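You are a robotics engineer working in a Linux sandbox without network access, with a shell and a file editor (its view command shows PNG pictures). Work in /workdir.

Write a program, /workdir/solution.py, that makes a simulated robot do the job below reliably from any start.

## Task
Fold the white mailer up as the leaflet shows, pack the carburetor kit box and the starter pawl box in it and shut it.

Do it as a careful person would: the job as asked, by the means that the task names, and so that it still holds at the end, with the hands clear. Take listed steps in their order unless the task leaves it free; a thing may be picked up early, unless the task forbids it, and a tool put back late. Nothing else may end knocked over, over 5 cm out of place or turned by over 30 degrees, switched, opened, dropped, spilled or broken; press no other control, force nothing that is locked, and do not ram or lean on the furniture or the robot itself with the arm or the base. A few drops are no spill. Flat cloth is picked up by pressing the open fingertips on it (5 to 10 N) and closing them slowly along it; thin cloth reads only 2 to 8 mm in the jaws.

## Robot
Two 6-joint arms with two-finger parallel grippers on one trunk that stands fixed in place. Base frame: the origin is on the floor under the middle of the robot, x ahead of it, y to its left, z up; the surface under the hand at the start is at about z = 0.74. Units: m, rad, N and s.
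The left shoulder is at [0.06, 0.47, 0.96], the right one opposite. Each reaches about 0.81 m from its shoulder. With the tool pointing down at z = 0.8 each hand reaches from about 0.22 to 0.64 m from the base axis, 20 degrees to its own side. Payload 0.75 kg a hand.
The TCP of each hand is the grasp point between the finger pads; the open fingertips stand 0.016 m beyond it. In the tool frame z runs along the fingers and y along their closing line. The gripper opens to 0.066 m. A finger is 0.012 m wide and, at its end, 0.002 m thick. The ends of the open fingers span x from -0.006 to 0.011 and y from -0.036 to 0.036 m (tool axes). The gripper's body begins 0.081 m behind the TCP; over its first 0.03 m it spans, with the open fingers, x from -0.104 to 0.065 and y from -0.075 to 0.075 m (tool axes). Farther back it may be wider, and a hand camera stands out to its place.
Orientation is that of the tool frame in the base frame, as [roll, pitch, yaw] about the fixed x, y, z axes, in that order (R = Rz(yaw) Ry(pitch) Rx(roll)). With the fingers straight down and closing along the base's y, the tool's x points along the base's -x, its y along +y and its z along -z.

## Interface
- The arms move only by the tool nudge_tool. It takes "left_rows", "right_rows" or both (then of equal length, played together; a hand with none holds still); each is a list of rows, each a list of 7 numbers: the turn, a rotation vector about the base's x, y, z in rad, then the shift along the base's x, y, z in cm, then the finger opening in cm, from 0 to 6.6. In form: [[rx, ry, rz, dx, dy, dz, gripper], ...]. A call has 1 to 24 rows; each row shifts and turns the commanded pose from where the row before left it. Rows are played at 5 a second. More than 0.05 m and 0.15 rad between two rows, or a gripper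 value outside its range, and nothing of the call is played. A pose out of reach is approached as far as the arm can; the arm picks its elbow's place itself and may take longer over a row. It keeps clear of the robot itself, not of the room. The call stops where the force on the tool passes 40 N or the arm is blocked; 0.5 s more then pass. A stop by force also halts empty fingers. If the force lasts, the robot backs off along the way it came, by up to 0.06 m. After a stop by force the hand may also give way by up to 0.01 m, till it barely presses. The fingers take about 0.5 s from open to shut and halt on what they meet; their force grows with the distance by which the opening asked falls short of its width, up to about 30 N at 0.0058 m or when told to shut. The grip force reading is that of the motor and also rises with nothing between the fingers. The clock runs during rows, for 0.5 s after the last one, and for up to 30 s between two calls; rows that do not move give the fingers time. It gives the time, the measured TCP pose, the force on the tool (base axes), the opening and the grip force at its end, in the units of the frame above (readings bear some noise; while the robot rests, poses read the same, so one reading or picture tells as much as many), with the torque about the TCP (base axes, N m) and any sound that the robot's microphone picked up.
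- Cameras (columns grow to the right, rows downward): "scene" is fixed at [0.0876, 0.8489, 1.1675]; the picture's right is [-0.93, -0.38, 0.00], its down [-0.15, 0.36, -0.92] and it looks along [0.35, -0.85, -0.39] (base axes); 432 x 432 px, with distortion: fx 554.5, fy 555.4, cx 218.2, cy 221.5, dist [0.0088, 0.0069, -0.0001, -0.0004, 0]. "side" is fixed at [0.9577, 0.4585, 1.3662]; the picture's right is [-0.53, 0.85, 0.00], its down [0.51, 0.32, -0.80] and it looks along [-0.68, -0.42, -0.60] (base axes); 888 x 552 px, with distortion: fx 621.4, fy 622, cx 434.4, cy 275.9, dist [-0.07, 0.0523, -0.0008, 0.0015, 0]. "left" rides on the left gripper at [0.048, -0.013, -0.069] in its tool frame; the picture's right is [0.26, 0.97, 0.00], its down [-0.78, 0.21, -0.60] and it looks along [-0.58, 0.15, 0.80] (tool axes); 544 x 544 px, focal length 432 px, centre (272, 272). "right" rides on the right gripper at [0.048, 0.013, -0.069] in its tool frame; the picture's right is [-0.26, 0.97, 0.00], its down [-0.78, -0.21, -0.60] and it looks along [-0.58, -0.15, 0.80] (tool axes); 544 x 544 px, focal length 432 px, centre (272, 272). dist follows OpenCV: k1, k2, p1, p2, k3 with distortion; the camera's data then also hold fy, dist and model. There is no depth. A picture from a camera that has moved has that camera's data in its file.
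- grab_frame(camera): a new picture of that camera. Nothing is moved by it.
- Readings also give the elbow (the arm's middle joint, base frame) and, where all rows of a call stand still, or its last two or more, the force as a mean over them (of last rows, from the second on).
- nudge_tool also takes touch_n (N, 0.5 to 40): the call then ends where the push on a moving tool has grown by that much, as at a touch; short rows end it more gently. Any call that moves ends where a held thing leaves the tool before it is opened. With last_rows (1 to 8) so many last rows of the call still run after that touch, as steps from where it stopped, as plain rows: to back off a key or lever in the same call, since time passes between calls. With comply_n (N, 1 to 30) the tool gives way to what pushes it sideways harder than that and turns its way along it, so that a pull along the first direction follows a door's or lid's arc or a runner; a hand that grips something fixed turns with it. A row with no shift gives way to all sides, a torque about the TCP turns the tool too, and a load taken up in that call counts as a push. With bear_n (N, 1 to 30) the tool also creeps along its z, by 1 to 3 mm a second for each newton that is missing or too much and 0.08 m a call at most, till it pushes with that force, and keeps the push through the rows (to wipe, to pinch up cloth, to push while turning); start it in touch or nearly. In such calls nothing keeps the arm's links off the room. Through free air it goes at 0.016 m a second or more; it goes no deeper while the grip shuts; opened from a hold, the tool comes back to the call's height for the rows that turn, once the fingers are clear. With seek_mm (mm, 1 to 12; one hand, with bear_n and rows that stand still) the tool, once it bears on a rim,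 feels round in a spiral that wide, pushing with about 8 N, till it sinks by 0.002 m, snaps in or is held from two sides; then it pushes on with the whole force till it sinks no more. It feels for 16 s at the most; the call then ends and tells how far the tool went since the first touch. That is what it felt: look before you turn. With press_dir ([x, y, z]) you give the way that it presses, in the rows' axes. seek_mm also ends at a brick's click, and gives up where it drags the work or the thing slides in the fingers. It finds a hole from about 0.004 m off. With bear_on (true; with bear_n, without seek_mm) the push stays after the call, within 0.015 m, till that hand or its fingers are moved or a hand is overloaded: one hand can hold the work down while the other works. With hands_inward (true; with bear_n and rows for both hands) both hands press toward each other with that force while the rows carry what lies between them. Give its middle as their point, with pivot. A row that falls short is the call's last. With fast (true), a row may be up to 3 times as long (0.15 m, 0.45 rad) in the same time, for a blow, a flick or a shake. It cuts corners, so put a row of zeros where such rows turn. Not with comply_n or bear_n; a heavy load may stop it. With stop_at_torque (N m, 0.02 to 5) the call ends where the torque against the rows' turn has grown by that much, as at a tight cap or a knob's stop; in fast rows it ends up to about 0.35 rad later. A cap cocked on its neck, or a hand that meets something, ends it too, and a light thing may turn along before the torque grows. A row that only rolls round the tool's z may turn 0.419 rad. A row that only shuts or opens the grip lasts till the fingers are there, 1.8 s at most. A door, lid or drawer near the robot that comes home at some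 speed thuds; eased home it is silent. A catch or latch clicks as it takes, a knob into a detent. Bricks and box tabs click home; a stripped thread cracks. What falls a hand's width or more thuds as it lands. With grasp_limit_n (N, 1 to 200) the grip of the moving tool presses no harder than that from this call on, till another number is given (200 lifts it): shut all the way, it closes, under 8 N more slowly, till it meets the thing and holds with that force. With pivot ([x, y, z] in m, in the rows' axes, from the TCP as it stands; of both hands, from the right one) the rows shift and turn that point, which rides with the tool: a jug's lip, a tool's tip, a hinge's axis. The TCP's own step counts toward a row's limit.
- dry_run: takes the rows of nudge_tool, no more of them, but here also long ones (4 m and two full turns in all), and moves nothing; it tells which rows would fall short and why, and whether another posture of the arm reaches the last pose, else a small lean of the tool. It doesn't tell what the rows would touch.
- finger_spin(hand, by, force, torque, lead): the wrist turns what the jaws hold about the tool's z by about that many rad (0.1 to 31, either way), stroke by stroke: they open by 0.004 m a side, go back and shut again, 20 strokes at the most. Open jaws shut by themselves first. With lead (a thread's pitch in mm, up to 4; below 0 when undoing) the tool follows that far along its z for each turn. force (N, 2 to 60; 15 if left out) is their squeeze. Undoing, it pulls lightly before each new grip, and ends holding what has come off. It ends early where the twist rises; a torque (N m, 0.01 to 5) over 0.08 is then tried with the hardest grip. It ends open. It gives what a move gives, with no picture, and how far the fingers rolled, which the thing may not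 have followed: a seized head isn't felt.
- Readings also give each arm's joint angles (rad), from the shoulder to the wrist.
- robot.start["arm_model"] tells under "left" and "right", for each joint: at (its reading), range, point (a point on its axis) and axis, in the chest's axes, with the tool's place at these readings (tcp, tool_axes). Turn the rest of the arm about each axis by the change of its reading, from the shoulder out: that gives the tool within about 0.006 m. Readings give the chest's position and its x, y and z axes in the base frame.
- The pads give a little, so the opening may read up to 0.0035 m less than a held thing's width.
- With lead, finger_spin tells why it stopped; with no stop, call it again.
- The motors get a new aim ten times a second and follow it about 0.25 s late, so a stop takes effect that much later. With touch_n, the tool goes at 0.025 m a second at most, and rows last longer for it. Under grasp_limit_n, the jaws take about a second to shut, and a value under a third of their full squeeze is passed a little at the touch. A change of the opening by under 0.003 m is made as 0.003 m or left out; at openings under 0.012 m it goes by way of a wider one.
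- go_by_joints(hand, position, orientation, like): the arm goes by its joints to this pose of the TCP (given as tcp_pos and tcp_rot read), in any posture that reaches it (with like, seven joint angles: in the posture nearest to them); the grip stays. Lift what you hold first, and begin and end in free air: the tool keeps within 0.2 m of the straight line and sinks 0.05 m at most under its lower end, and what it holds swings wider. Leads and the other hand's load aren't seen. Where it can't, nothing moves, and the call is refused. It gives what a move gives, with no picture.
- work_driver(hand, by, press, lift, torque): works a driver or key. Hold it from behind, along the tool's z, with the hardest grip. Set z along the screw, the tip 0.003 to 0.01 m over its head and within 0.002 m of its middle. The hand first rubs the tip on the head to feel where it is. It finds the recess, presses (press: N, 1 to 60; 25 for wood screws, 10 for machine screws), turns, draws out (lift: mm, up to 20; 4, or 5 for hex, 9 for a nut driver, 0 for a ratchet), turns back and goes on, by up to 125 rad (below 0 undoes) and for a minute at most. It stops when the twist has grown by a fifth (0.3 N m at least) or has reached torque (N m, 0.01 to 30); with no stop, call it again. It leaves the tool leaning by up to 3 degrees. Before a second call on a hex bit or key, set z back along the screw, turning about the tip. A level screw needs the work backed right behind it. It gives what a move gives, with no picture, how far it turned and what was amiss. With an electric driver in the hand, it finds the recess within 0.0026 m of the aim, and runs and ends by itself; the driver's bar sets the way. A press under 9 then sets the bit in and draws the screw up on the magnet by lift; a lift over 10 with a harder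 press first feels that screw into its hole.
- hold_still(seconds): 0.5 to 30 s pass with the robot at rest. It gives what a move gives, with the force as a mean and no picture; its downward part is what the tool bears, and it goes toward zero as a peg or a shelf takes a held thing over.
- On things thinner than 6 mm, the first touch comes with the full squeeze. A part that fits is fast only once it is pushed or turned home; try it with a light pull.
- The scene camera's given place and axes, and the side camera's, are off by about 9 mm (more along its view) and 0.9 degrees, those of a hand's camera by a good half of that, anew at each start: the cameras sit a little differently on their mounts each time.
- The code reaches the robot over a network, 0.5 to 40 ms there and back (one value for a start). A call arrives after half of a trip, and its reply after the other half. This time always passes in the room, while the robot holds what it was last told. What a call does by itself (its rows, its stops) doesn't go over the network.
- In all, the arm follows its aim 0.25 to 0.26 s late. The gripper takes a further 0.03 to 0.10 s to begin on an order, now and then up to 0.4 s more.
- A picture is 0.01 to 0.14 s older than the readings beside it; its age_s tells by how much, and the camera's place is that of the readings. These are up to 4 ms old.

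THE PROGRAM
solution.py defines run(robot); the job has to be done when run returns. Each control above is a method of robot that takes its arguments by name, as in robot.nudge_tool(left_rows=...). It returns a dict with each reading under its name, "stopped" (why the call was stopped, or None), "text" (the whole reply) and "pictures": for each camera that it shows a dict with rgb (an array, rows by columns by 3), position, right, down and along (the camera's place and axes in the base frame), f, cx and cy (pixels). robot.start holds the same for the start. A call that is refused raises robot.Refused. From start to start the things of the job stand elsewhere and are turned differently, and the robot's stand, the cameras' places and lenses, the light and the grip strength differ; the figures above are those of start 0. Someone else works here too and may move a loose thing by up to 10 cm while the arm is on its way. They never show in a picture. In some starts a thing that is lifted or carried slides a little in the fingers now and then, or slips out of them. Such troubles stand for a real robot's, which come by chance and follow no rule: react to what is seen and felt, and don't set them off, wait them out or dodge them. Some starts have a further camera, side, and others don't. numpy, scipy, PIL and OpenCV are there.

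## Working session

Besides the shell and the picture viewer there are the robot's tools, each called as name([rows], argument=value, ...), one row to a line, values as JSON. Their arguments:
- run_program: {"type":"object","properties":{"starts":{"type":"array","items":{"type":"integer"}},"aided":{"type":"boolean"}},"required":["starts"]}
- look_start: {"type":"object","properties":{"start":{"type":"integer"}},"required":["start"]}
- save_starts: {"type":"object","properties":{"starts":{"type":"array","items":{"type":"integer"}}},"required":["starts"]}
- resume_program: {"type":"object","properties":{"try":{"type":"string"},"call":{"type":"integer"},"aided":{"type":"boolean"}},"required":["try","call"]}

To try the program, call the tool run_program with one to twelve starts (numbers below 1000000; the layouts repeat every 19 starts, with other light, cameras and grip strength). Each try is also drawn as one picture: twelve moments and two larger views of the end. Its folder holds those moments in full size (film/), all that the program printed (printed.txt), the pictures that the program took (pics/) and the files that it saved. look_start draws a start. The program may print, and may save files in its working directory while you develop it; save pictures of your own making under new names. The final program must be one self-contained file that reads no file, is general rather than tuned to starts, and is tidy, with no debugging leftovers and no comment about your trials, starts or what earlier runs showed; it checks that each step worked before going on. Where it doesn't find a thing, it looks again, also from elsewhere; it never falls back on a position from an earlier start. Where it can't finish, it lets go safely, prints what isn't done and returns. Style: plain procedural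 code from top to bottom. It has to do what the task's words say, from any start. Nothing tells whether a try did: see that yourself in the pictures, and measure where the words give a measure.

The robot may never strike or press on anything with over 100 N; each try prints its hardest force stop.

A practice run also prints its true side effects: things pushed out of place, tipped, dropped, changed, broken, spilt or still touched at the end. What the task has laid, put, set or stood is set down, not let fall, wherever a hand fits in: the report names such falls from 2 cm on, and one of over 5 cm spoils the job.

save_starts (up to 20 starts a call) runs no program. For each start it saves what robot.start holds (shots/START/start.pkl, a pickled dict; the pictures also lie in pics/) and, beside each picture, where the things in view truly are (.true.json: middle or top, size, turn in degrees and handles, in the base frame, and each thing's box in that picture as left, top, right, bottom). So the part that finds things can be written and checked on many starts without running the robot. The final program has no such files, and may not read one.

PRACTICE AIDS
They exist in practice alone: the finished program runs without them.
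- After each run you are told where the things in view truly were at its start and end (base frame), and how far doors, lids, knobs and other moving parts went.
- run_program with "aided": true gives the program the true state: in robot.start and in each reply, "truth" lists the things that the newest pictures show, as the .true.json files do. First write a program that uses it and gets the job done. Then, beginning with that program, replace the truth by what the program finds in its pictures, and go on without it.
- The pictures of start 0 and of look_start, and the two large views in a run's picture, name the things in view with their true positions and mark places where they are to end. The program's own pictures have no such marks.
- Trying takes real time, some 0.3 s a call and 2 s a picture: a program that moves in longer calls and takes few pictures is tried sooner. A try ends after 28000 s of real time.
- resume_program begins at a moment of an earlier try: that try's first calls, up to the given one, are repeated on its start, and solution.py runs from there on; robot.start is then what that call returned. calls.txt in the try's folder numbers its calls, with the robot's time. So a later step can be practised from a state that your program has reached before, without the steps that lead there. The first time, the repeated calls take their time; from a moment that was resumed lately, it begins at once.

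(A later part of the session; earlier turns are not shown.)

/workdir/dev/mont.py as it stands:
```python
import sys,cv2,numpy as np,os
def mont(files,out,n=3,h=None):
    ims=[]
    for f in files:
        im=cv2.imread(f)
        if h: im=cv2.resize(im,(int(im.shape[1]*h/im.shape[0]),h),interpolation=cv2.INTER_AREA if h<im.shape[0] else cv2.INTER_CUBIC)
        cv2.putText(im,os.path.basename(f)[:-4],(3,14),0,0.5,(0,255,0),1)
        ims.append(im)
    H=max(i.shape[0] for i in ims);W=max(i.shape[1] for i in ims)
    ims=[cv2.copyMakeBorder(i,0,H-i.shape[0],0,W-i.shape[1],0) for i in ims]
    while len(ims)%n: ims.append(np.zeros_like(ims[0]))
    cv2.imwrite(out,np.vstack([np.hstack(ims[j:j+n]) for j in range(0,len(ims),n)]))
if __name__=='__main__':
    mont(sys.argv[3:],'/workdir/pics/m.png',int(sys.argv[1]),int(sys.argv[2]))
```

View /workdir/pics/m.png

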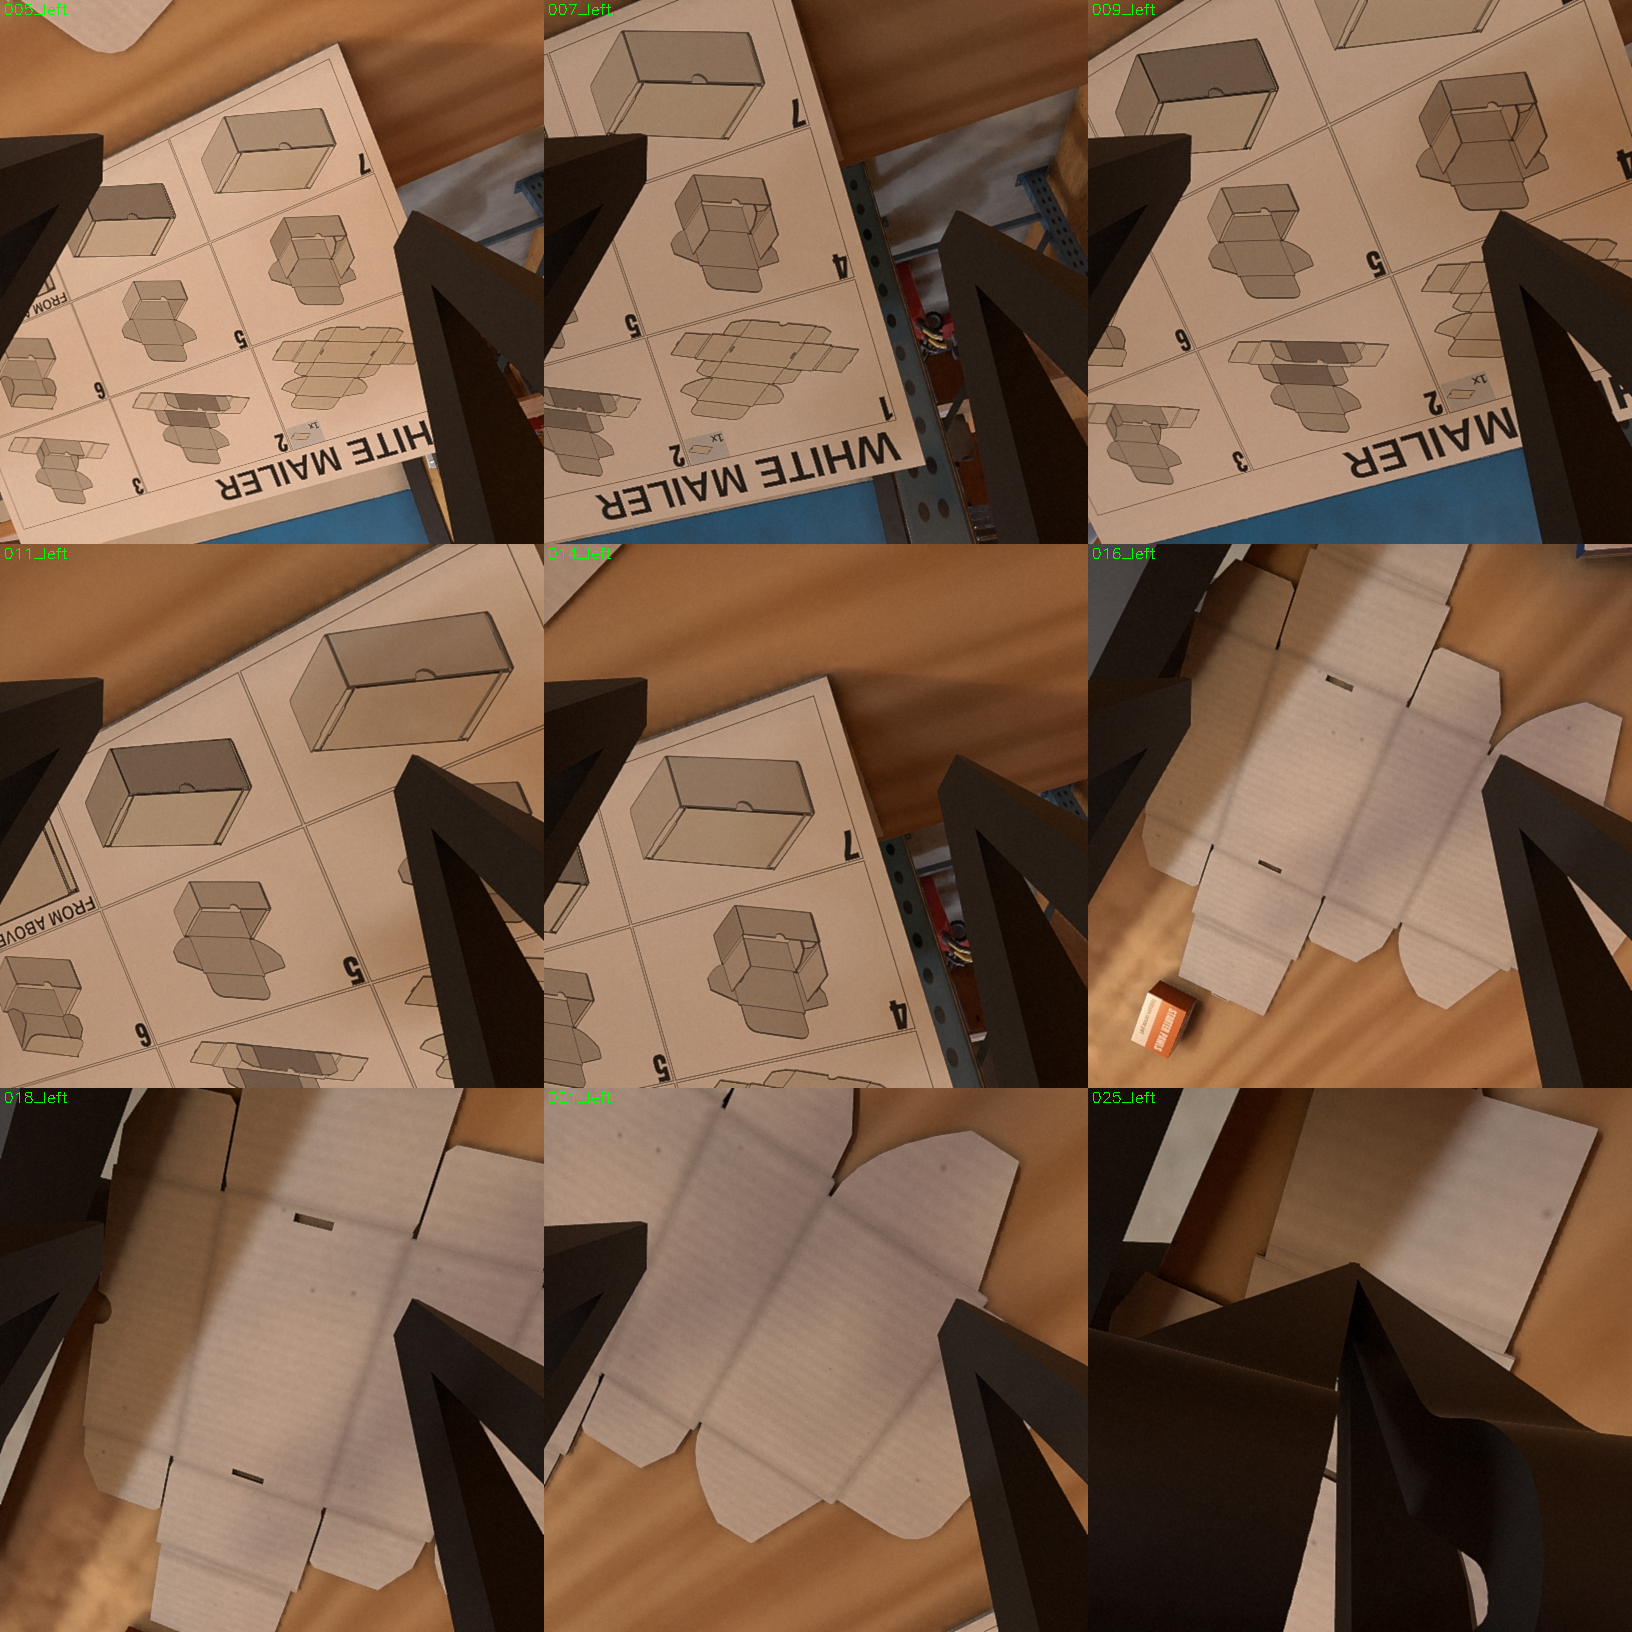

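```bash
cd /workdir; cat > dev/geo0.py <<'EOF'
import json,pickle,glob,numpy as np,collections
acc=collections.defaultdict(lambda:collections.defaultdict(list))
for i in range(19):
    th={}
    for f in glob.glob(f'shots/{i}/pics/*.true.json'):
        for t in json.load(open(f))['things']: th[t['name']]=t
    m=th['white mailer']
    # yaw refine from far-apart centres
    a=np.radians(m['yaw']); 
    if 'white mailer left inner wall' in th and 'white mailer right inner wall' in th:
        d=np.array(th['white mailer right inner wall']['centre'])-th['white mailer left inner wall']['centre']; a=np.arctan2(d[1],d[0])
    R=np.array([[np.cos(a),-np.sin(a),0],[np.sin(a),np.cos(a),0],[0,0,1]]); c=np.array(m['centre']);c[2]=0.74
    for n,t in th.items():
        if n.startswith('white'):
            for k in('centre','pivot','top'):
                if k in t: acc[n][k].append(R.T@(np.array(t[k])-c))
            if 'handles' in t: acc[n]['h'].append(R.T@(np.array(t['handles'][0])-c))
        elif 'box' not in n: print(i,n)
for n in sorted(acc): print(n,{k:(np.round(np.mean(v,0)*1000,1).tolist(),len(v)) for k,v in acc[n].items()})
EOF
python3 dev/geo0.py
python3 - <<'EOF'
import cv2,numpy as np
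a=cv2.imread('/workdir/runs/003_start0/pics/007_left.png');b=cv2.imread('/workdir/runs/003_start0/pics/009_left.png');c=cv2.imread('/workdir/runs/003_start0/pics/011_left.png')
cr=[a[300:440,120:330],b[320:460,125:335],b[390:530,0:210],b[60:220,290:510],c[320:470,130:350],c[390:530,0:210]]
cr=[cv2.resize(x[::-1,::-1],(630,420),interpolation=cv2.INTER_CUBIC) for x in cr]
cv2.imwrite('/workdir/pics/m.png',np.vstack([np.hstack(cr[:3]),np.hstack(cr[3:])]))
EOF
```

```text
white mailer {'centre': ([0.0, 0.0, 1.0], 19)}
white mailer back wall {'centre': ([-0.2, 86.3, 1.0], 19), 'pivot': ([-0.0, 51.5, 1.0], 19)}
white mailer front wall {'centre': ([-0.0, -85.7, 1.0], 14), 'pivot': ([0.2, -51.6, 1.0], 14)}
white mailer inside {'top': ([0.0, 3.9, 3.0], 19)}
white mailer left back ear {'centre': ([-107.8, 84.3, 1.0], 14), 'pivot': ([-85.0, 86.7, 1.0], 14), 'h': ([-124.5, 80.5, 1.0], 14)}
white mailer left front ear {'centre': ([-107.5, -84.7, 1.0], 13), 'pivot': ([-84.8, -86.8, 1.0], 13), 'h': ([-124.4, -80.8, 1.0], 13)}
white mailer left inner wall {'centre': ([-197.7, -0.2, 1.0], 15), 'pivot': ([-164.1, -0.1, 1.0], 15), 'h': ([-224.3, -0.3, 1.0], 15)}
white mailer left lid wing {'centre': ([-102.6, 169.7, 1.0], 12), 'pivot': ([-77.3, 168.7, 1.0], 12), 'h': ([-129.4, 178.8, 1.0], 12)}
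white mailer left outer wall {'centre': ([-122.9, -0.2, 1.0], 16), 'pivot': ([-88.3, -0.1, 1.0], 16)}
white mailer left wall top {'centre': ([-160.8, -0.2, 1.0], 15), 'pivot': ([-157.3, -0.2, 1.0], 15)}
white mailer lid {'centre': ([-0.1, 170.7, 1.0], 13), 'pivot': ([-0.1, 120.7, 1.0], 13)}
white mailer right back ear {'centre': ([107.6, 84.6, 1.0], 16), 'pivot': ([84.8, 86.9, 1.0], 16), 'h': ([124.5, 80.9, 1.0], 16)}
white mailer right front ear {'centre': ([107.8, -84.4, 1.0], 13), 'pivot': ([85.0, -86.6, 1.0], 13), 'h': ([124.4, -80.5, 1.0], 13)}
white mailer right inner wall {'centre': ([197.9, 0.1, 1.0], 15), 'pivot': ([164.1, 0.2, 1.0], 15), 'h': ([224.1, 0.3, 1.0], 15)}
white mailer right lid wing {'centre': ([102.2, 170.1, 1.0], 11), 'pivot': ([76.9, 169.0, 1.0], 11), 'h': ([128.8, 179.3, 1.0], 11)}
white mailer right outer wall {'centre': ([122.9, 0.2, 1.0], 17), 'pivot': ([88.3, 0.1, 1.0], 17)}
white mailer right wall top {'centre': ([161.0, 0.3, 1.0], 17), 'pivot': ([157.4, 0.2, 1.0], 17)}
white mailer tuck flap {'centre': ([-0.3, 251.3, 1.0], 8), 'pivot': ([-0.3, 220.1, 1.0], 8), 'h': ([-0.5, 274.1, 1.0], 8)}
```

View /workdir/pics/m.png

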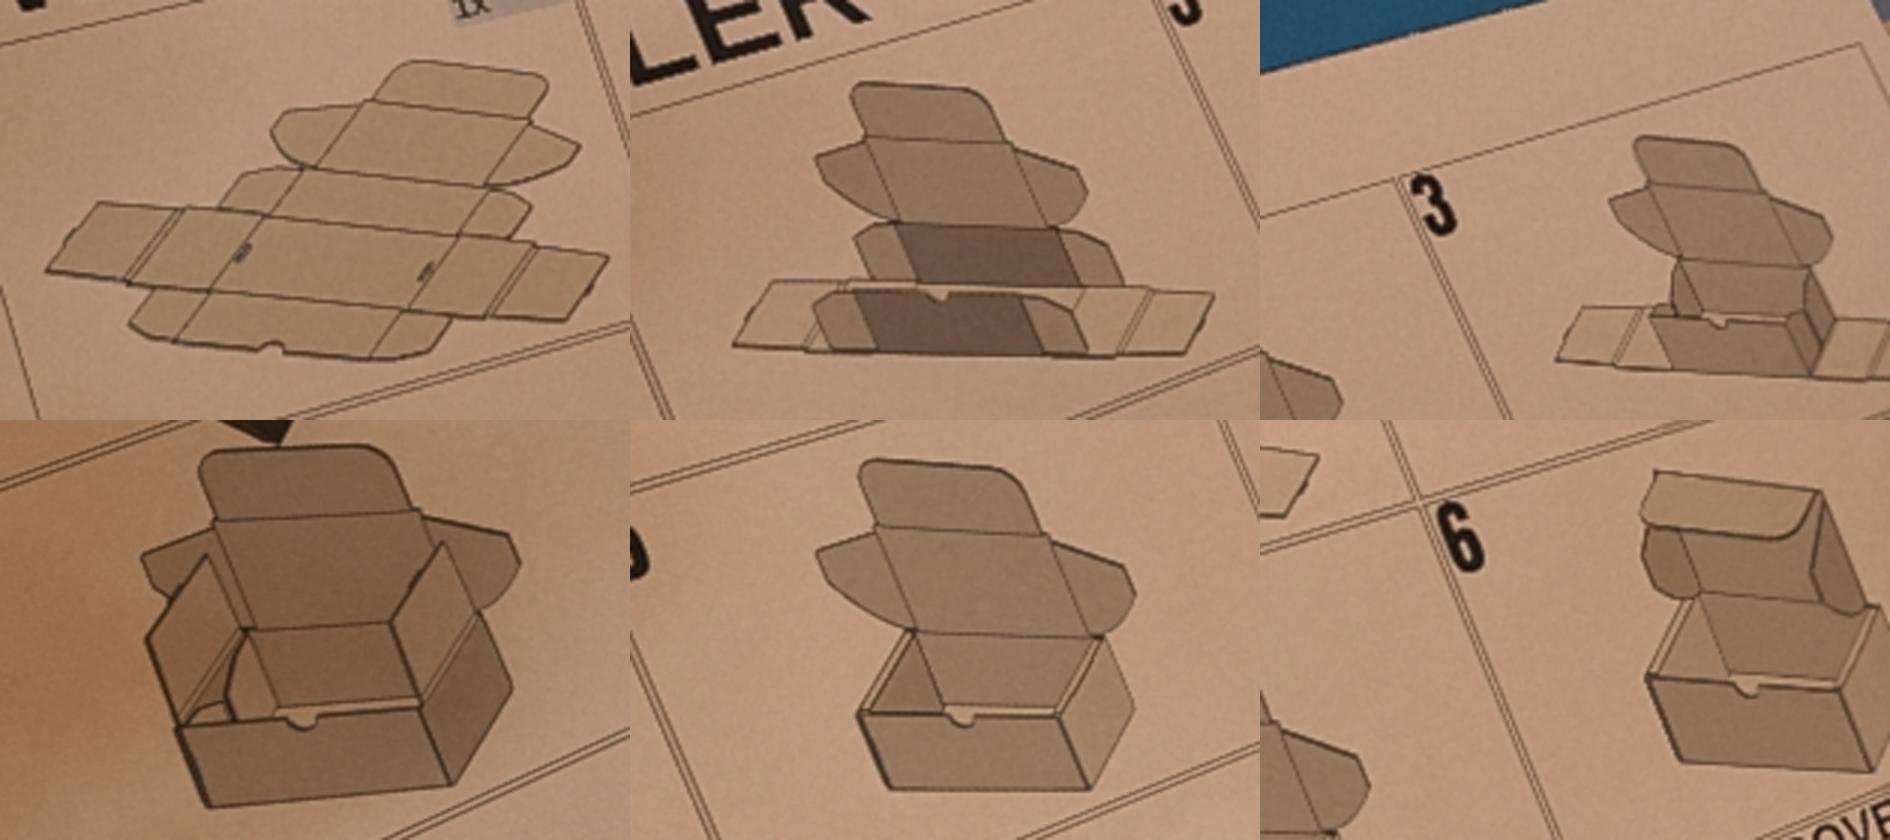

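```bash
cd /workdir; cat > dev/rect0.py <<'EOF'
import cv2,numpy as np,json
from scipy.optimize import least_squares
from scipy.spatial.transform import Rotation as Ro
d='/workdir/runs/003_start0/pics/'
def rect(name,corr,S=3,ext=(-250,250,-135,300)):
    im=cv2.imread(d+name+'.png'); c=json.load(open(d+name+'.json'))
    a=np.radians(-74.8); Rm=np.array([[np.cos(a),-np.sin(a),0],[np.sin(a),np.cos(a),0],[0,0,1]]); cm=np.array([0.302,0.092,0.743])
    Rc=np.c_[c['right'],c['down'],c['along']]; pc=np.array(c['position'])
    def proj(P,x):
        W=np.c_[P/1000,np.zeros(len(P))]@Rm.T+cm
        Q=(W-pc-x[:3])@(Ro.from_rotvec(x[3:]).as_matrix()@Rc)
        return Q[:,:2]/Q[:,2:]*c['f']+272
    P=np.array([k[0] for k in corr],float);U=np.array([k[1] for k in corr],float)
    s=least_squares(lambda x:np.r_[(proj(P,x)-U).ravel(),x[:3]/0.01,x[3:]/0.05],np.zeros(6)); print(name,np.round(s.x,4),np.round(s.fun[:-6],1))
    X,Y=np.meshgrid(np.arange(ext[0],ext[1],1/S),np.arange(ext[3],ext[2],-1/S))
    uv=proj(np.c_[X.ravel(),Y.ravel()],s.x).astype('f4').reshape(*X.shape,2)
    o=cv2.remap(im,uv[...,0],uv[...,1],cv2.INTER_CUBIC)
    o=np.clip(o*1.25,0,255).astype('u1')
    for x in range(-240,260,20):
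        for y in range(-120,300,20):
            cv2.circle(o,(int((x-ext[0])*S),int((ext[3]-y)*S)),1,(255,0,0),-1)
    for x in range(-240,260,20): cv2.putText(o,str(x),(int((x-ext[0])*S)-12,12),0,0.4,(0,255,0),1)
    for y in range(-120,300,20): cv2.putText(o,str(y),(0,int((ext[3]-y)*S)+4),0,0.4,(0,255,0),1)
    return o
o=rect('016_left',[((-88,-52.5),(1278-1088,648-544)),((-88,52.5),(1408-1088,706-544)),((88,-52.5),(1213-1088,845-544)),((88,52.5),(1323-1088,897-544)),((-77,121),(1490-1088,753-544)),((77,121),(1402-1088,923-544))])
cv2.imwrite('/workdir/pics/m.png',o)
EOF
python3 dev/rect0.py
```

```text
016_left [ 0.0072  0.0082 -0.0039 -0.0259  0.0445 -0.027 ] [ 0.8 -1.8  0.6 -2.5  1.   2.2  0.4  1.1 -2.   2.5 -0.6 -1.2]
```

View /workdir/pics/m.png

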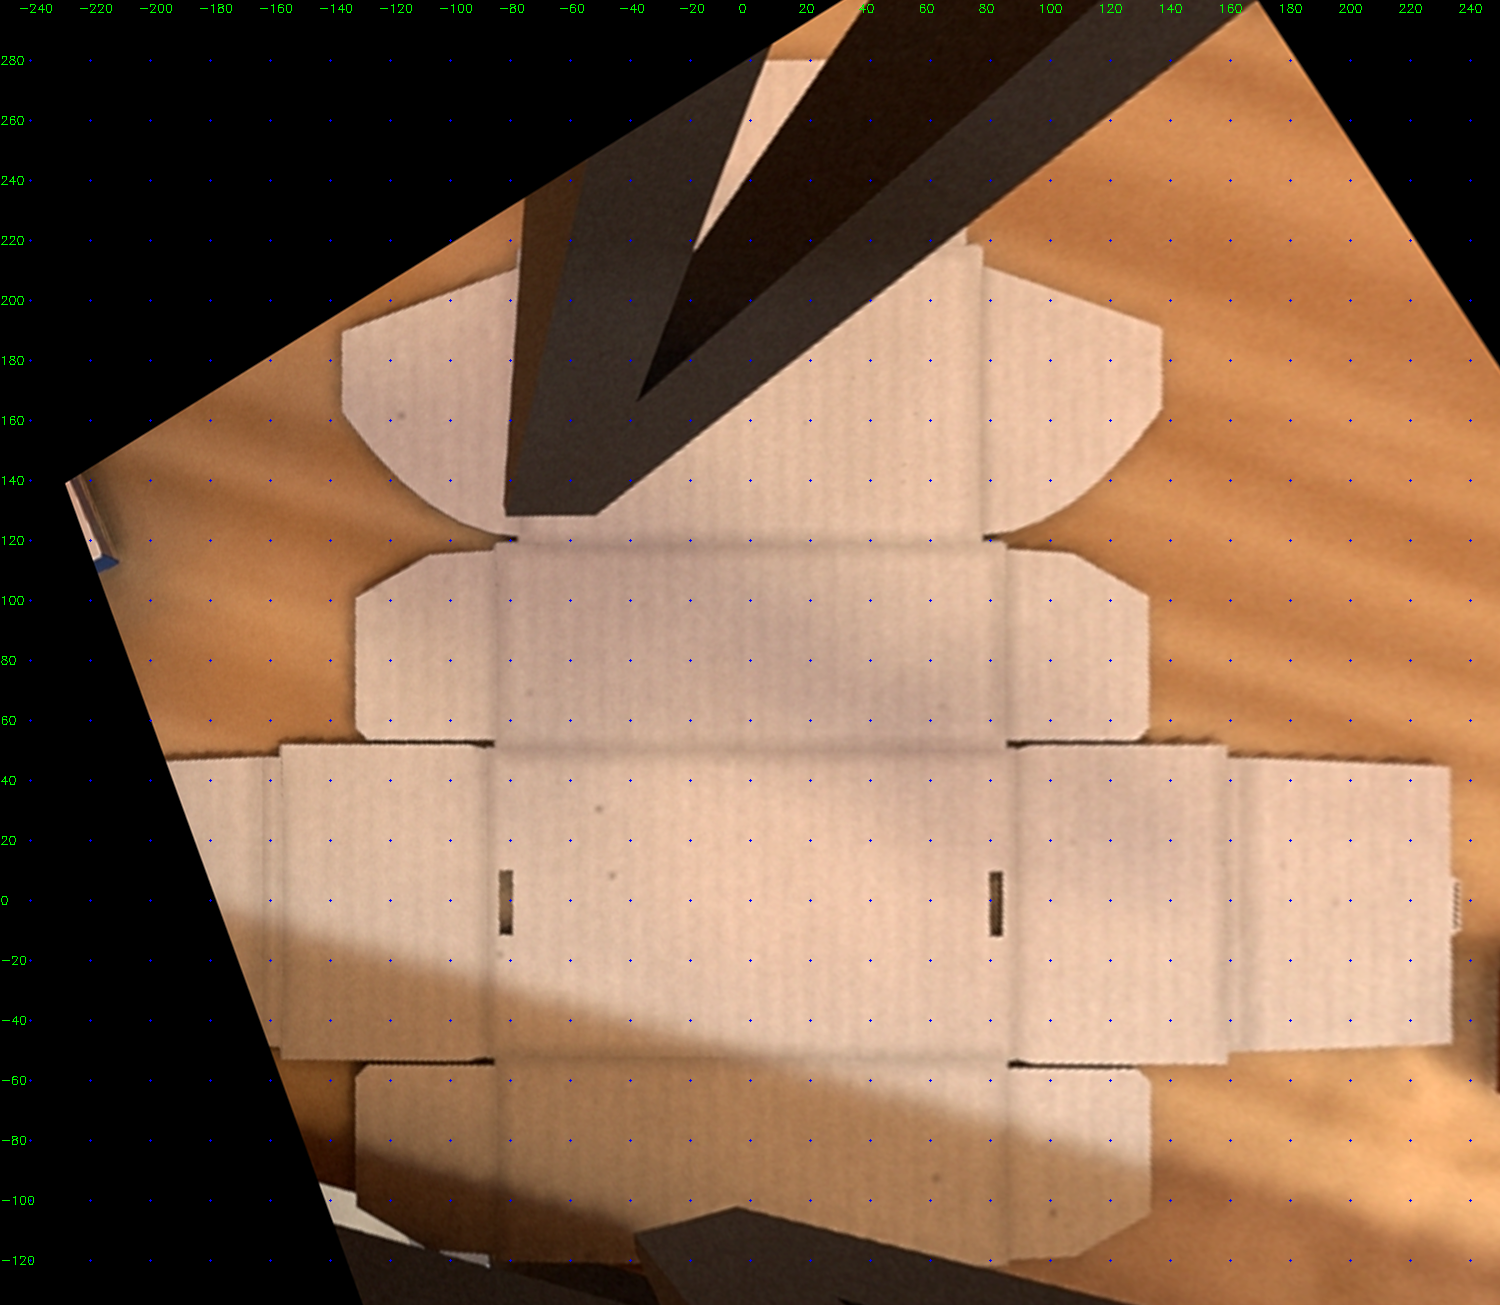

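```bash
cd /workdir; cat > dev/kin.py <<'EOF'
import numpy as np
from scipy.spatial.transform import Rotation as Ro
SIDE={'left':1,'right':-1}
def unit(v):
    v=np.asarray(v,float); return v/np.linalg.norm(v)
def rot(v): return Ro.from_rotvec(np.asarray(v,float)).as_matrix()
def rotvec(R): return Ro.from_matrix(R).as_rotvec()
def rpy(e): return Ro.from_euler('xyz',e).as_matrix()
L1,L2,L3=np.hypot(0.3,0.06),0.3,0.1997
EX,EY,EZ=np.eye(3)
def shoulder(h): return np.array([0.06,0.47*SIDE[h],0.96])
def wrist_dist(h,p,R):
    return np.linalg.norm(p-L3*R[:,2]-shoulder(h))
def cam_mount(h):
    s=SIDE[h]
    C=Ro.from_matrix(np.c_[[0.26*s,0.97,0],[-0.78,0.21*s,-0.6],[-0.58,0.15*s,0.8]]).as_matrix()
    return np.array([0.048,-0.013*s,-0.069]),C
def look_pose(h, eye, target, roll=0):
    c,C=cam_mount(h)
    eye=np.array(eye,float)
    a=unit(np.array(target,float)-eye)
    out=unit(np.r_[(eye-[0.06,0.47*SIDE[h],0])[:2],0])
    r=unit(np.cross(a,-out-[0,0,1.])); d=np.cross(a,r)
    R=rot(a*roll)@np.c_[r,d,a]@C.T
    return eye-R@c,R
def fk(h,q,full=False):
    """q: six joints (waist, shoulder, elbow, roll, pitch, spin)"""
    s=-SIDE[h]
    R=rot(EZ*s*q[0]); p=shoulder(h); ax=[EZ*s,R[:,1]]; pts=[p,p]
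    R=R@rot(EY*q[1]); p=p+R@[0.06,0,0.3]; ax.append(R[:,1]); pts.append(p)
    R=R@rot(EY*q[2]); ax.append(R[:,2]*s); pts.append(p)
    R=R@rot(EZ*s*q[3]); p=p+R[:,2]*L2; ax.append(R[:,1]); pts.append(p)
    R=R@rot(EY*q[4]); ax.append(R[:,2]*s); pts.append(p)
    R=R@rot(EZ*s*q[5]); p=p+R[:,2]*L3
    return (p,R,np.array(ax),np.array(pts)) if full else (p,R)
def ik(h,p,R):
    s=-SIDE[h]
    w=p-L3*R[:,2]-shoulder(h); d=np.linalg.norm(w)
    if d>L1+L2-1e-4: return None
    head=np.arctan2(w[1],w[0]); el=np.arctan2(np.hypot(w[0],w[1]),w[2]); off=np.arctan2(0.06,0.3)
    q1=el-np.arccos((L1**2+d*d-L2**2)/(2*L1*d))-off
    q2=np.pi-np.arccos((L1**2+L2**2-d*d)/(2*L1*L2))+off
    M=(rot(EZ*head)@rot(EY*(q1+q2))).T@R
    q4=np.arccos(np.clip(M[2,2],-1,1)); q3=np.arctan2(M[1,2],M[0,2]); q5=np.arctan2(M[2,1],-M[2,0])
    return np.array([s*head,q1,q2,s*q3,q4,s*q5])
def tool(z,y):
    z=unit(z); y=unit(np.asarray(y,float)-z*np.dot(y,z)); return np.c_[np.cross(y,z),y,z]
def tilted(az,tilt,spin=0):
    """tool leaning by tilt (deg) from straight down, fingers pointing toward azimuth az (deg); spin (deg) about its z"""
    return rot(EZ*np.radians(az))@rot(EY*np.radians(180-tilt))@rot(EZ*np.radians(spin))
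def q6(r,h):
    q=r[h+'_joint angles']; return np.array([q[0],q[1],*q[3:]])
EOF
cat > dev/mv.py <<'EOF'
from kin import *
import pickle,os,cv2
class Bot:
    def __init__(s,robot,cmd=None):
        s.r=robot; s.last=robot.start; s.log=[]; s.pics=[]
        s.cmd=cmd or {h:s.read(h) for h in SIDE}
        s.g={h:round(s.last[h+'_finger_gap']*100,1) for h in SIDE}
        s.f=open('log.txt','w')
    def pr(s,*a):
        print(*[np.round(x,4).tolist() if isinstance(x,np.ndarray) else x for x in a],file=s.f,flush=True)
    def read(s,h): return np.array(s.last[h+'_tcp_pos']),rpy(s.last[h+'_tcp_rot'])
    def go(s,step=0.025,astep=0.1,n=None,g=None,kw={},**tg):
        if g: s.g.update(g)
        D={h:(rotvec(tg[h][1]@s.cmd[h][1].T),tg[h][0]-s.cmd[h][0]) for h in tg}
        n=n or int(max(max(np.linalg.norm(a)/astep,np.linalg.norm(d)/step) for a,d in D.values()))+1
        k=n
        while k>0:
            m=min(k,24);k-=m
            s.last=s.r.nudge_tool(**{h+'_rows':[[*(a/n),*(d*100/n),s.g[h]]]*m for h,(a,d) in D.items()},**kw)
            bad=[v for k_,v in s.last.items() if 'reach' in k_]
            if s.last['stopped'] or bad: s.pr('STOP',s.last['stopped'],bad); break
        for h in tg: s.cmd[h]=tg[h] if not (s.last['stopped'] or bad) else s.read(h)
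        s.log.append(({h:s.cmd[h] for h in SIDE},{k:v for k,v in s.last.items() if k!='pictures'}))
        return s.last
    def err(s,h):
        p,R=s.read(h); return np.round((p-s.cmd[h][0])*1000,1),np.round(np.degrees(rotvec(R@s.cmd[h][1].T)),1)
    def snap(s,cam,tag=''):
        r=s.r.grab_frame(camera=cam); p=r['pictures'][cam]
        s.pics.append(dict(cam=cam,tag=tag,pic=p,truth=r.get('truth'),cmd=dict(s.cmd),last={k:v for k,v in s.last.items() if k not in('pictures','truth')}))
        s.truth=r.get('truth'); return p
    def save(s): pickle.dump(dict(log=s.log,pics=s.pics,start=s.r.start),open('data.pkl','wb'))
def mailer_truth(tr):
    th={t['name']:t for t in tr}; m=th['white mailer']; a=np.radians(m['yaw'])
    return np.array([*m['centre'][:2],0.74]),rot(EZ*a)
def angles(tr): return {t['name'][13:]:t['now'] for t in tr if 'now' in t}
EOF
cat > solution.py <<'EOF'
import sys
sys.path.insert(0,'/workdir/dev')
from mv import *
def run(robot):
    b=Bot(robot); c,M=mailer_truth(robot.start['truth'])
    rng=np.random.default_rng(1)
    for h in SIDE:
        p,R=fk(h,q6(b.last,h)); b.pr(h,p-b.read(h)[0],rotvec(R@b.read(h)[1].T),ik(h,p,R)-q6(b.last,h))
    park={h:(np.array([0.3,0.36*SIDE[h],1.0]),tilted(-20*SIDE[h],0)) for h in SIDE}
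    b.go(**park)
    for h in SIDE:
        s=SIDE[h]; k=0
        while k<16:
            p=c+[rng.uniform(-0.08,0.12),s*rng.uniform(-0.03,0.2),rng.uniform(0.07,0.22)]
            R=tilted(-s*rng.uniform(0,130),rng.uniform(0,45),0); R=R@rot(EZ*rng.uniform(-1.7,1.7))
            q=ik(h,p,R)
            if q is None or wrist_dist(h,p,R)>0.585 or abs(q[3])>1.5 or not 0.4<q[4]<2.0 or abs(q[5])>2.5 or (p-0.2*R[:,2])[0]<0.24: continue
            cc,C=cam_mount(h); e=p+R@cc; a=(R@C)[:,2]
            if a[2]>-0.75: continue
            hit=e+a*(0.74-e[2])/a[2]
            if np.linalg.norm(hit-c-[0.03,0,0])>0.09: continue
            b.go(**{h:(p,R)}); b.go(n=2,**{h:(p,R)}); b.snap(h); k+=1
            b.pr(h,*b.err(h),q,q6(b.last,h)-q)
        b.go(**park)
    # the right hand as the left camera sees it
    for spin in (0,90):
        for g in (6.6,0):
            P=np.array([0.36,-0.1,0.88])
            b.go(g={'right':g},right=(P,tilted(90,0,spin)),left=look_pose('left',P+[0,0.3,0.07],P+[0,0,0.07]))
            b.go(n=3,**b.cmd); b.snap('left','grip')
    b.save()
EOF
```

```text
(no output)
```

run_program(starts=[15], aided=true)

```text
start 15: the program crashed; ended at 114 s after 82 calls; force stops 0; side effects: none; picture: runs/004_start15/film.png
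truly, at the start (base frame, m): white mailer middle [0.347, -0.027, 0.741], turned -86.0 degrees; carburetor kit box middle [0.329, 0.338, 0.749], turned 42.0 degrees; white mailer inside top [0.351, -0.026, 0.743], turned -86.0 degrees; starter pawl box middle [0.292, -0.367, 0.75], turned -39.0 degrees; white mailer right wall top middle [0.358, -0.187, 0.741], turned to -0.0 degrees (shut 90.0, open 0.0); white mailer right outer wall middle [0.356, -0.149, 0.741], turned to -0.0 degrees (shut 90.0, open 0.0); white mailer right inner wall middle [0.361, -0.224, 0.741], turned to -0.0 degrees (shut 90.0, open 0.0); white mailer right back ear middle [0.439, -0.128, 0.741], turned to 0.0 degrees (shut 90.0, open 0.0); white mailer right front ear middle [0.27, -0.14, 0.741], turned to -0.0 degrees (shut 90.0, open 0.0); white mailer right lid wing middle [0.523, -0.117, 0.741], turned to 0.0 degrees (shut 90.0, open 0.0); white mailer left wall top middle [0.335, 0.134, 0.741], turned to -0.0 degrees (shut 90.0, open 0.0); white mailer left inner wall middle [0.333, 0.171, 0.741], turned to -0.0 degrees (shut 90.0, open 0.0); white mailer left outer wall middle [0.338, 0.096, 0.741], turned to -0.0 degrees (shut 90.0, open 0.0); white mailer back wall middle [0.433, -0.02, 0.741], turned to -0.0 degrees (shut 90.0, open 0.0); white mailer left front ear middle [0.255, 0.075, 0.741], turned to -0.0 degrees (shut 90.0, open 0.0); white mailer front wall middle [0.261, -0.033, 0.741], turned to 0.0 degrees (shut 90.0, open 0.0)
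truly, at the end (base frame, m): white mailer middle [0.347, -0.027, 0.741], turned -86.0 degrees; carburetor kit box middle [0.329, 0.338, 0.749], turned 42.0 degrees; white mailer inside top [0.351, -0.026, 0.743], turned -86.0 degrees; starter pawl box middle [0.292, -0.367, 0.75], turned -39.0 degrees; white mailer right outer wall middle [0.356, -0.149, 0.741], turned to -0.0 degrees (shut 90.0, open 0.0); white mailer right back ear middle [0.439, -0.128, 0.741], turned to 0.0 degrees (shut 90.0, open 0.0); white mailer back wall middle [0.433, -0.02, 0.741], turned to -0.0 degrees (shut 90.0, open 0.0); white mailer right wall top middle [0.358, -0.187, 0.741], turned to -0.0 degrees (shut 90.0, open 0.0); white mailer right front ear middle [0.27, -0.14, 0.741], turned to -0.0 degrees (shut 90.0, open 0.0); white mailer front wall middle [0.261, -0.033, 0.741], turned to 0.0 degrees (shut 90.0, open 0.0); white mailer right inner wall middle [0.361, -0.224, 0.741], turned to -0.0 degrees (shut 90.0, open 0.0); white mailer right lid wing middle [0.523, -0.117, 0.741], turned to 0.0 degrees (shut 90.0, open 0.0); white mailer lid middle [0.517, -0.014, 0.741], turned to -0.0 degrees (shut 90.0, open 0.0); white mailer left back ear middle [0.424, 0.087, 0.741], turned to 0.0 degrees (shut 90.0, open 0.0); white mailer left outer wall middle [0.338, 0.096, 0.741], turned to -0.0 degrees (shut 90.0, open 0.0); white mailer left front ear middle [0.255, 0.075, 0.741], turned to -0.0 degrees (shut 90.0, open 0.0)
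truly, parts that move: white mailer right wall top turns from 90 (shut) to 0 (open) degrees: -0 at the start, -0 to -0 on the way, -0 at the end; white mailer right outer wall turns from 90 (shut) to 0 (open) degrees: -0 at the start, -0 to -0 on the way, -0 at the end; white mailer right inner wall turns from 90 (shut) to 0 (open) degrees: -0 at the start, -0 to -0 on the way, -0 at the end; white mailer right back ear turns from 90 (shut) to 0 (open) degrees: 0 at the start, 0 to 0 on the way, 0 at the end; white mailer right front ear turns from 90 (shut) to 0 (open) degrees: -0 at the start, -0 to -0 on the way, -0 at the end; white mailer right lid wing turns from 90 (shut) to 0 (open) degrees: 0 at the start, 0 to 0 on the way, 0 at the end; white mailer left wall top turns from 90 (shut) to 0 (open) degrees: -0 at the start, -0 to -0 on the way, -0 at the end; white mailer left inner wall turns from 90 (shut) to 0 (open) degrees: -0 at the start, -0 to -0 on the way, -0 at the end
Traceback (most recent call last):
  File "solution.py", line 22, in run
    b.go(**{h:(p,R)}); b.go(n=2,**{h:(p,R)}); b.snap(h); k+=1
                       ~~~~^^^^^^^^^^^^^^^^^
  File "/workdir/dev/mv.py", line 19, in go
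    s.last=s.r.nudge_tool(**{h+'_rows':[[*(a/n),*(d*100/n),s.g[h]]]*m for h,(a,d) in D.items()},**kw)
           ~~~~~~~~~~~~~~^^^^^^^^^^^^^^^^^^^^^^^^^^^^^^^^^^^^^^^^^^^^^^^^^^^^^^^^^^^^^^^^^^^^^^^^^^^^
Refused: row 1 steps farther than a row can; nothing moved
```

```bash
cd /workdir; cut -c1-260 runs/004_start15/log.txt
```

```text
left [0.0006, -0.0003, -0.0004] [0.0011, 0.0015, 0.0007] [-0.0, 0.0, -0.0, 0.0, 0.0, 0.0]
right [0.0004, 0.0005, -0.0001] [0.0013, 0.0004, -0.0009] [0.0, -0.0, 0.0, 0.0, 0.0, -0.0]
left [-0.1, 4.7, -0.7] [0.8, 2.3, 0.4] [0.7392, 0.6222, 1.2169, -0.0151, 1.1772, -1.4818] [-0.0132, 0.0188, -0.0339, 0.0171, 0.0528, -0.0102]
left [1.3, 4.2, -0.3] [0.0, 1.5, -0.1] [0.8684, 0.8395, 0.9826, 0.0127, 1.3145, -0.5201] [-0.0134, 0.0085, -0.0126, 0.0203, 0.0245, -0.0209]
left [-0.4, 3.2, -6.0] [0.4, 0.8, -0.2] [0.9907, 0.4819, 1.697, 0.1803, 0.7954, 0.4914] [-0.0067, 0.0121, 0.003, 0.0117, 0.0026, -0.0164]
left [-4.6, 3.8, 0.3] [-0.0, 0.6, 0.1] [0.9599, 0.5055, 1.4783, 0.249, 1.0452, 0.4668] [0.0001, -0.0135, 0.0247, 0.009, -0.0052, -0.0038]
left [1.5, 3.6, 0.4] [-0.3, 0.4, 0.9] [0.9707, 0.4997, 1.5743, 0.3518, 0.9196, 0.2138] [-0.0107, -0.0057, 0.0107, 0.0112, -0.0016, -0.0028]
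left [-5.2, 2.0, 1.5] [0.3, 1.9, 0.1] [0.8373, 0.6301, 1.4001, -0.0413, 1.0752, -0.777] [-0.0033, -0.0001, -0.0071, 0.0243, 0.0348, -0.015]
left [1.7, 3.4, -6.0] [0.7, 0.2, 0.0] [0.9763, 0.3616, 1.8049, 0.2758, 0.6355, 0.9424] [-0.0063, 0.0124, 0.0001, -0.0018, 0.0015, -0.0074]
left [0.6, 5.6, 1.4] [0.0, 0.1, 0.9] [1.0069, 0.4458, 1.6145, 0.0939, 0.901, 0.9208] [-0.0069, -0.0148, 0.0175, -0.0009, -0.004, 0.0082]
left [-0.0, 6.7, -0.7] [0.3, 0.3, 0.9] [1.0478, 0.5227, 1.5712, 0.228, 0.8332, 0.623] [-0.0058, -0.0117, 0.0218, 0.001, -0.0042, 0.007]
left [-0.4, 5.4, -1.5] [0.5, 1.7, 0.4] [1.1489, 0.8802, 0.976, -0.0624, 1.2473, -0.1248] [-0.0109, -0.0002, 0.007, 0.0244, 0.0147, -0.0132]
left [-2.2, 3.2, -5.2] [0.8, 2.0, 0.2] [0.941, 0.526, 1.6653, -0.0334, 0.9275, -0.3735] [-0.009, 0.019, -0.0123, 0.0244, 0.0255, -0.0205]
left [3.4, 2.4, -4.1] [0.4, 1.7, -0.2] [1.0427, 0.3504, 1.7884, -0.1057, 0.9446, -0.0266] [-0.0197, 0.0176, -0.0154, 0.0307, 0.0154, -0.0414]
left [1.4, 4.9, -2.7] [1.2, -0.5, -0.1] [1.1011, 0.8309, 1.0035, -0.1647, 1.0987, 1.9409] [-0.0011, 0.0001, 0.0085, -0.0173, 0.0043, 0.0001]
left [0.9, 5.9, 0.4] [1.4, 2.1, 0.3] [1.0109, 0.891, 0.9745, 0.0466, 1.2277, -1.2369] [-0.0129, 0.017, -0.0325, 0.0164, 0.0553, -0.0091]
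left [-1.4, 2.4, -4.3] [0.4, 0.7, -0.2] [0.8202, 0.4327, 1.7862, 0.8007, 0.667, 0.1781] [-0.0032, 0.0093, 0.0028, 0.0043, 0.008, -0.0071]
left [0.6, 6.1, 2.0] [0.3, 2.0, 0.4] [1.0588, 0.7843, 1.1928, 0.0241, 1.1501, -0.3621] [-0.0168, -0.0043, 0.0032, 0.0279, 0.0249, -0.0199]
right [0.4, -6.1, 3.3] [-0.2, 0.0, -0.0] [1.1406, 0.688, 1.3238, -0.0227, 1.0977, 0.8989] [-0.0066, -0.018, 0.0222, -0.0003, 0.0003, -0.0069]
right [-4.5, -0.9, -4.6] [-1.7, 2.3, -0.4] [0.8397, 0.5994, 1.5489, 0.042, 0.9, -2.0454] [0.0013, 0.0256, -0.0319, 0.009, 0.055, 0.0054]
right [-2.6, -4.5, 0.4] [-2.0, 2.1, -0.5] [0.9322, 0.6281, 1.5002, 0.0978, 0.8551, -2.1747] [-0.0032, 0.0109, -0.0272, 0.0052, 0.0649, 0.0057]
right [-1.2, -1.9, 1.7] [-0.4, -0.0, 0.0] [1.1254, 0.6288, 1.1694, -0.0364, 1.3224, 0.7406] [0.0016, -0.0038, 0.0016, -0.0016, 0.0096, -0.0006]
right [-5.5, -0.1, -4.6] [-0.5, 1.2, -0.5] [0.8893, 0.4441, 1.7, 0.0388, 0.9849, 0.0673] [0.0047, 0.0119, -0.0, 0.0122, 0.0081, 0.0047]
right [-2.1, -3.7, 2.6] [-1.2, 2.1, -0.5] [0.9212, 0.6432, 1.2628, 0.0084, 1.1707, -1.7732] [-0.0082, 0.0108, -0.0308, 0.0176, 0.0583, -0.0048]
right [-4.3, -0.3, -7.8] [-1.6, 2.7, -0.0] [0.6185, 0.5979, 1.3444, 0.1488, 1.1328, -2.4953] [0.0025, 0.0361, -0.0374, -0.0008, 0.0562, 0.0103]
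right [-0.4, 1.7, 0.0] [-0.1, 2.1, 0.2] [0.7336, 0.124, 1.7771, -0.0542, 1.1612, -0.9253] [-0.0076, 0.021, -0.0301, 0.0242, 0.0378, -0.0227]
right [-3.9, -4.3, 3.4] [-1.0, 2.0, -0.5] [0.7741, 0.5838, 1.3729, 0.0014, 1.1821, -1.6846] [-0.0061, 0.0022, -0.0149, 0.0126, 0.0519, -0.0014]
STOP None ['row 17 (row 17: joint 6 at its end (1 is at the shoulder); short by 0.002 m and 0.105 rad)']
```

```bash
cd /workdir; python3 - <<'EOF'
s=open('dev/mv.py').read()
s=s.replace("    def err(s,h):",'''    def path(s,P,kw={},G=None):
        """P: hand -> list of poses (one per row)"""
        n=len(next(iter(P.values())))
        for i in range(0,n,24):
            rows={}
            for h in P:
                rows[h+'_rows']=[]; p0,R0=s.cmd[h]
                for j,(p,R) in enumerate(P[h][i:i+24]):
                    if G and h in G: s.g[h]=G[h][i+j]
                    rows[h+'_rows'].append([*rotvec(R@R0.T),*((p-p0)*100),s.g[h]]); p0,R0=p,R
                s.cmd[h]=(p0,R0)
            s.last=s.r.nudge_tool(**rows,**kw)
            bad=[v for k_,v in s.last.items() if 'reach' in k_]
            s.log.append(({h:s.cmd[h] for h in SIDE},{k:v for k,v in s.last.items() if k!='pictures'}))
            if s.last['stopped'] or bad:
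                s.pr('STOP',s.last['stopped'],bad)
                for h in P: s.cmd[h]=s.read(h)
                break
        return s.last
    def fly(s,g=None,**tg):
        if g: s.g.update(g)
        Q={h:(ik(h,*s.cmd[h]),ik(h,*tg[h])) for h in tg}
        n=1
        for h,(a,b) in Q.items():
            assert b is not None,(h,wrist_dist(h,*tg[h]))
            pp=[fk(h,a+(b-a)*t) for t in np.linspace(0,1,11)]
            n=max(n,max(max(np.linalg.norm(u[0]-v[0])/0.035,np.linalg.norm(rotvec(u[1]@v[1].T))/0.13) for u,v in zip(pp,pp[1:]))*10+1)
        n=int(n)
        return s.path({h:[fk(h,a+(b-a)*t) for t in list(np.arange(1,n+1)/n)+[1]] for h,(a,b) in Q.items()})
    def err(s,h):''')
open('dev/mv.py','w').write(s)
s=open('solution.py').read()
s=s.replace("b.go(**park)","b.fly(**park)").replace("b.go(**{h:(p,R)}); b.go(n=2,**{h:(p,R)});","b.fly(**{h:(p,R)});").replace("b.go(g={","b.fly(g={").replace("            b.pr(h,*b.err(h),q,q6(b.last,h)-q)\n","").replace("k<16","k<22").replace("tilted(90,0,spin)","tilted(60,0,spin-60)").replace("P+[0,0.3,0.07],P+[0,0,0.07]","P+[0,0.25,0.09],P+[0,0,0.06]")
open('solution.py','w').write(s)
EOF
```

```text
(no output)
```

run_program(starts=[15], aided=true)

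```text
start 15: the program ran to its end; ended at 137 s after 105 calls; force stops 0; side effects: none; picture: runs/005_start15/film.png
truly, at the start (base frame, m): white mailer middle [0.347, -0.027, 0.741], turned -86.0 degrees; carburetor kit box middle [0.329, 0.338, 0.749], turned 42.0 degrees; white mailer inside top [0.351, -0.026, 0.743], turned -86.0 degrees; starter pawl box middle [0.292, -0.367, 0.75], turned -39.0 degrees; white mailer right wall top middle [0.358, -0.187, 0.741], turned to -0.0 degrees (shut 90.0, open 0.0); white mailer right outer wall middle [0.356, -0.149, 0.741], turned to -0.0 degrees (shut 90.0, open 0.0); white mailer right inner wall middle [0.361, -0.224, 0.741], turned to -0.0 degrees (shut 90.0, open 0.0); white mailer right back ear middle [0.439, -0.128, 0.741], turned to 0.0 degrees (shut 90.0, open 0.0); white mailer right front ear middle [0.27, -0.14, 0.741], turned to -0.0 degrees (shut 90.0, open 0.0); white mailer right lid wing middle [0.523, -0.117, 0.741], turned to 0.0 degrees (shut 90.0, open 0.0); white mailer left wall top middle [0.335, 0.134, 0.741], turned to -0.0 degrees (shut 90.0, open 0.0); white mailer left inner wall middle [0.333, 0.171, 0.741], turned to -0.0 degrees (shut 90.0, open 0.0); white mailer left outer wall middle [0.338, 0.096, 0.741], turned to -0.0 degrees (shut 90.0, open 0.0); white mailer back wall middle [0.433, -0.02, 0.741], turned to -0.0 degrees (shut 90.0, open 0.0); white mailer left front ear middle [0.255, 0.075, 0.741], turned to -0.0 degrees (shut 90.0, open 0.0); white mailer front wall middle [0.261, -0.033, 0.741], turned to 0.0 degrees (shut 90.0, open 0.0)
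truly, at the end (base frame, m): white mailer middle [0.347, -0.027, 0.741], turned -86.0 degrees; carburetor kit box middle [0.329, 0.338, 0.749], turned 42.0 degrees; white mailer inside top [0.351, -0.026, 0.743], turned -86.0 degrees; starter pawl box middle [0.292, -0.367, 0.75], turned -39.0 degrees; white mailer right outer wall middle [0.356, -0.149, 0.741], turned to -0.0 degrees (shut 90.0, open 0.0); white mailer right wall top middle [0.358, -0.187, 0.741], turned to -0.0 degrees (shut 90.0, open 0.0); white mailer right back ear middle [0.439, -0.128, 0.741], turned to 0.0 degrees (shut 90.0, open 0.0); white mailer right front ear middle [0.27, -0.14, 0.741], turned to -0.0 degrees (shut 90.0, open 0.0); white mailer right inner wall middle [0.361, -0.224, 0.741], turned to -0.0 degrees (shut 90.0, open 0.0); white mailer back wall middle [0.433, -0.02, 0.741], turned to -0.0 degrees (shut 90.0, open 0.0); white mailer front wall middle [0.261, -0.033, 0.741], turned to 0.0 degrees (shut 90.0, open 0.0); white mailer left outer wall middle [0.338, 0.096, 0.741], turned to -0.0 degrees (shut 90.0, open 0.0); white mailer right lid wing middle [0.523, -0.117, 0.741], turned to 0.0 degrees (shut 90.0, open 0.0); white mailer left wall top middle [0.335, 0.134, 0.741], turned to -0.0 degrees (shut 90.0, open 0.0); white mailer left back ear middle [0.424, 0.087, 0.741], turned to 0.0 degrees (shut 90.0, open 0.0); white mailer lid middle [0.517, -0.014, 0.741], turned to -0.0 degrees (shut 90.0, open 0.0)
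truly, parts that move: white mailer right wall top turns from 90 (shut) to 0 (open) degrees: -0 at the start, -0 to -0 on the way, -0 at the end; white mailer right outer wall turns from 90 (shut) to 0 (open) degrees: -0 at the start, -0 to -0 on the way, -0 at the end; white mailer right inner wall turns from 90 (shut) to 0 (open) degrees: -0 at the start, -0 to -0 on the way, -0 at the end; white mailer right back ear turns from 90 (shut) to 0 (open) degrees: 0 at the start, 0 to 0 on the way, 0 at the end; white mailer right front ear turns from 90 (shut) to 0 (open) degrees: -0 at the start, -0 to -0 on the way, -0 at the end; white mailer right lid wing turns from 90 (shut) to 0 (open) degrees: 0 at the start, 0 to 0 on the way, 0 at the end; white mailer left wall top turns from 90 (shut) to 0 (open) degrees: -0 at the start, -0 to -0 on the way, -0 at the end; white mailer left inner wall turns from 90 (shut) to 0 (open) degrees: -0 at the start, -0 to -0 on the way, -0 at the end
```

```bash
cd /workdir; cat runs/005_start15/log.txt | tail -n +3; cd runs/005_start15/pics; python3 ../../../dev/mont.py 2 0 $(ls *_left.png | tail -4)
```

```text
(no output)
```

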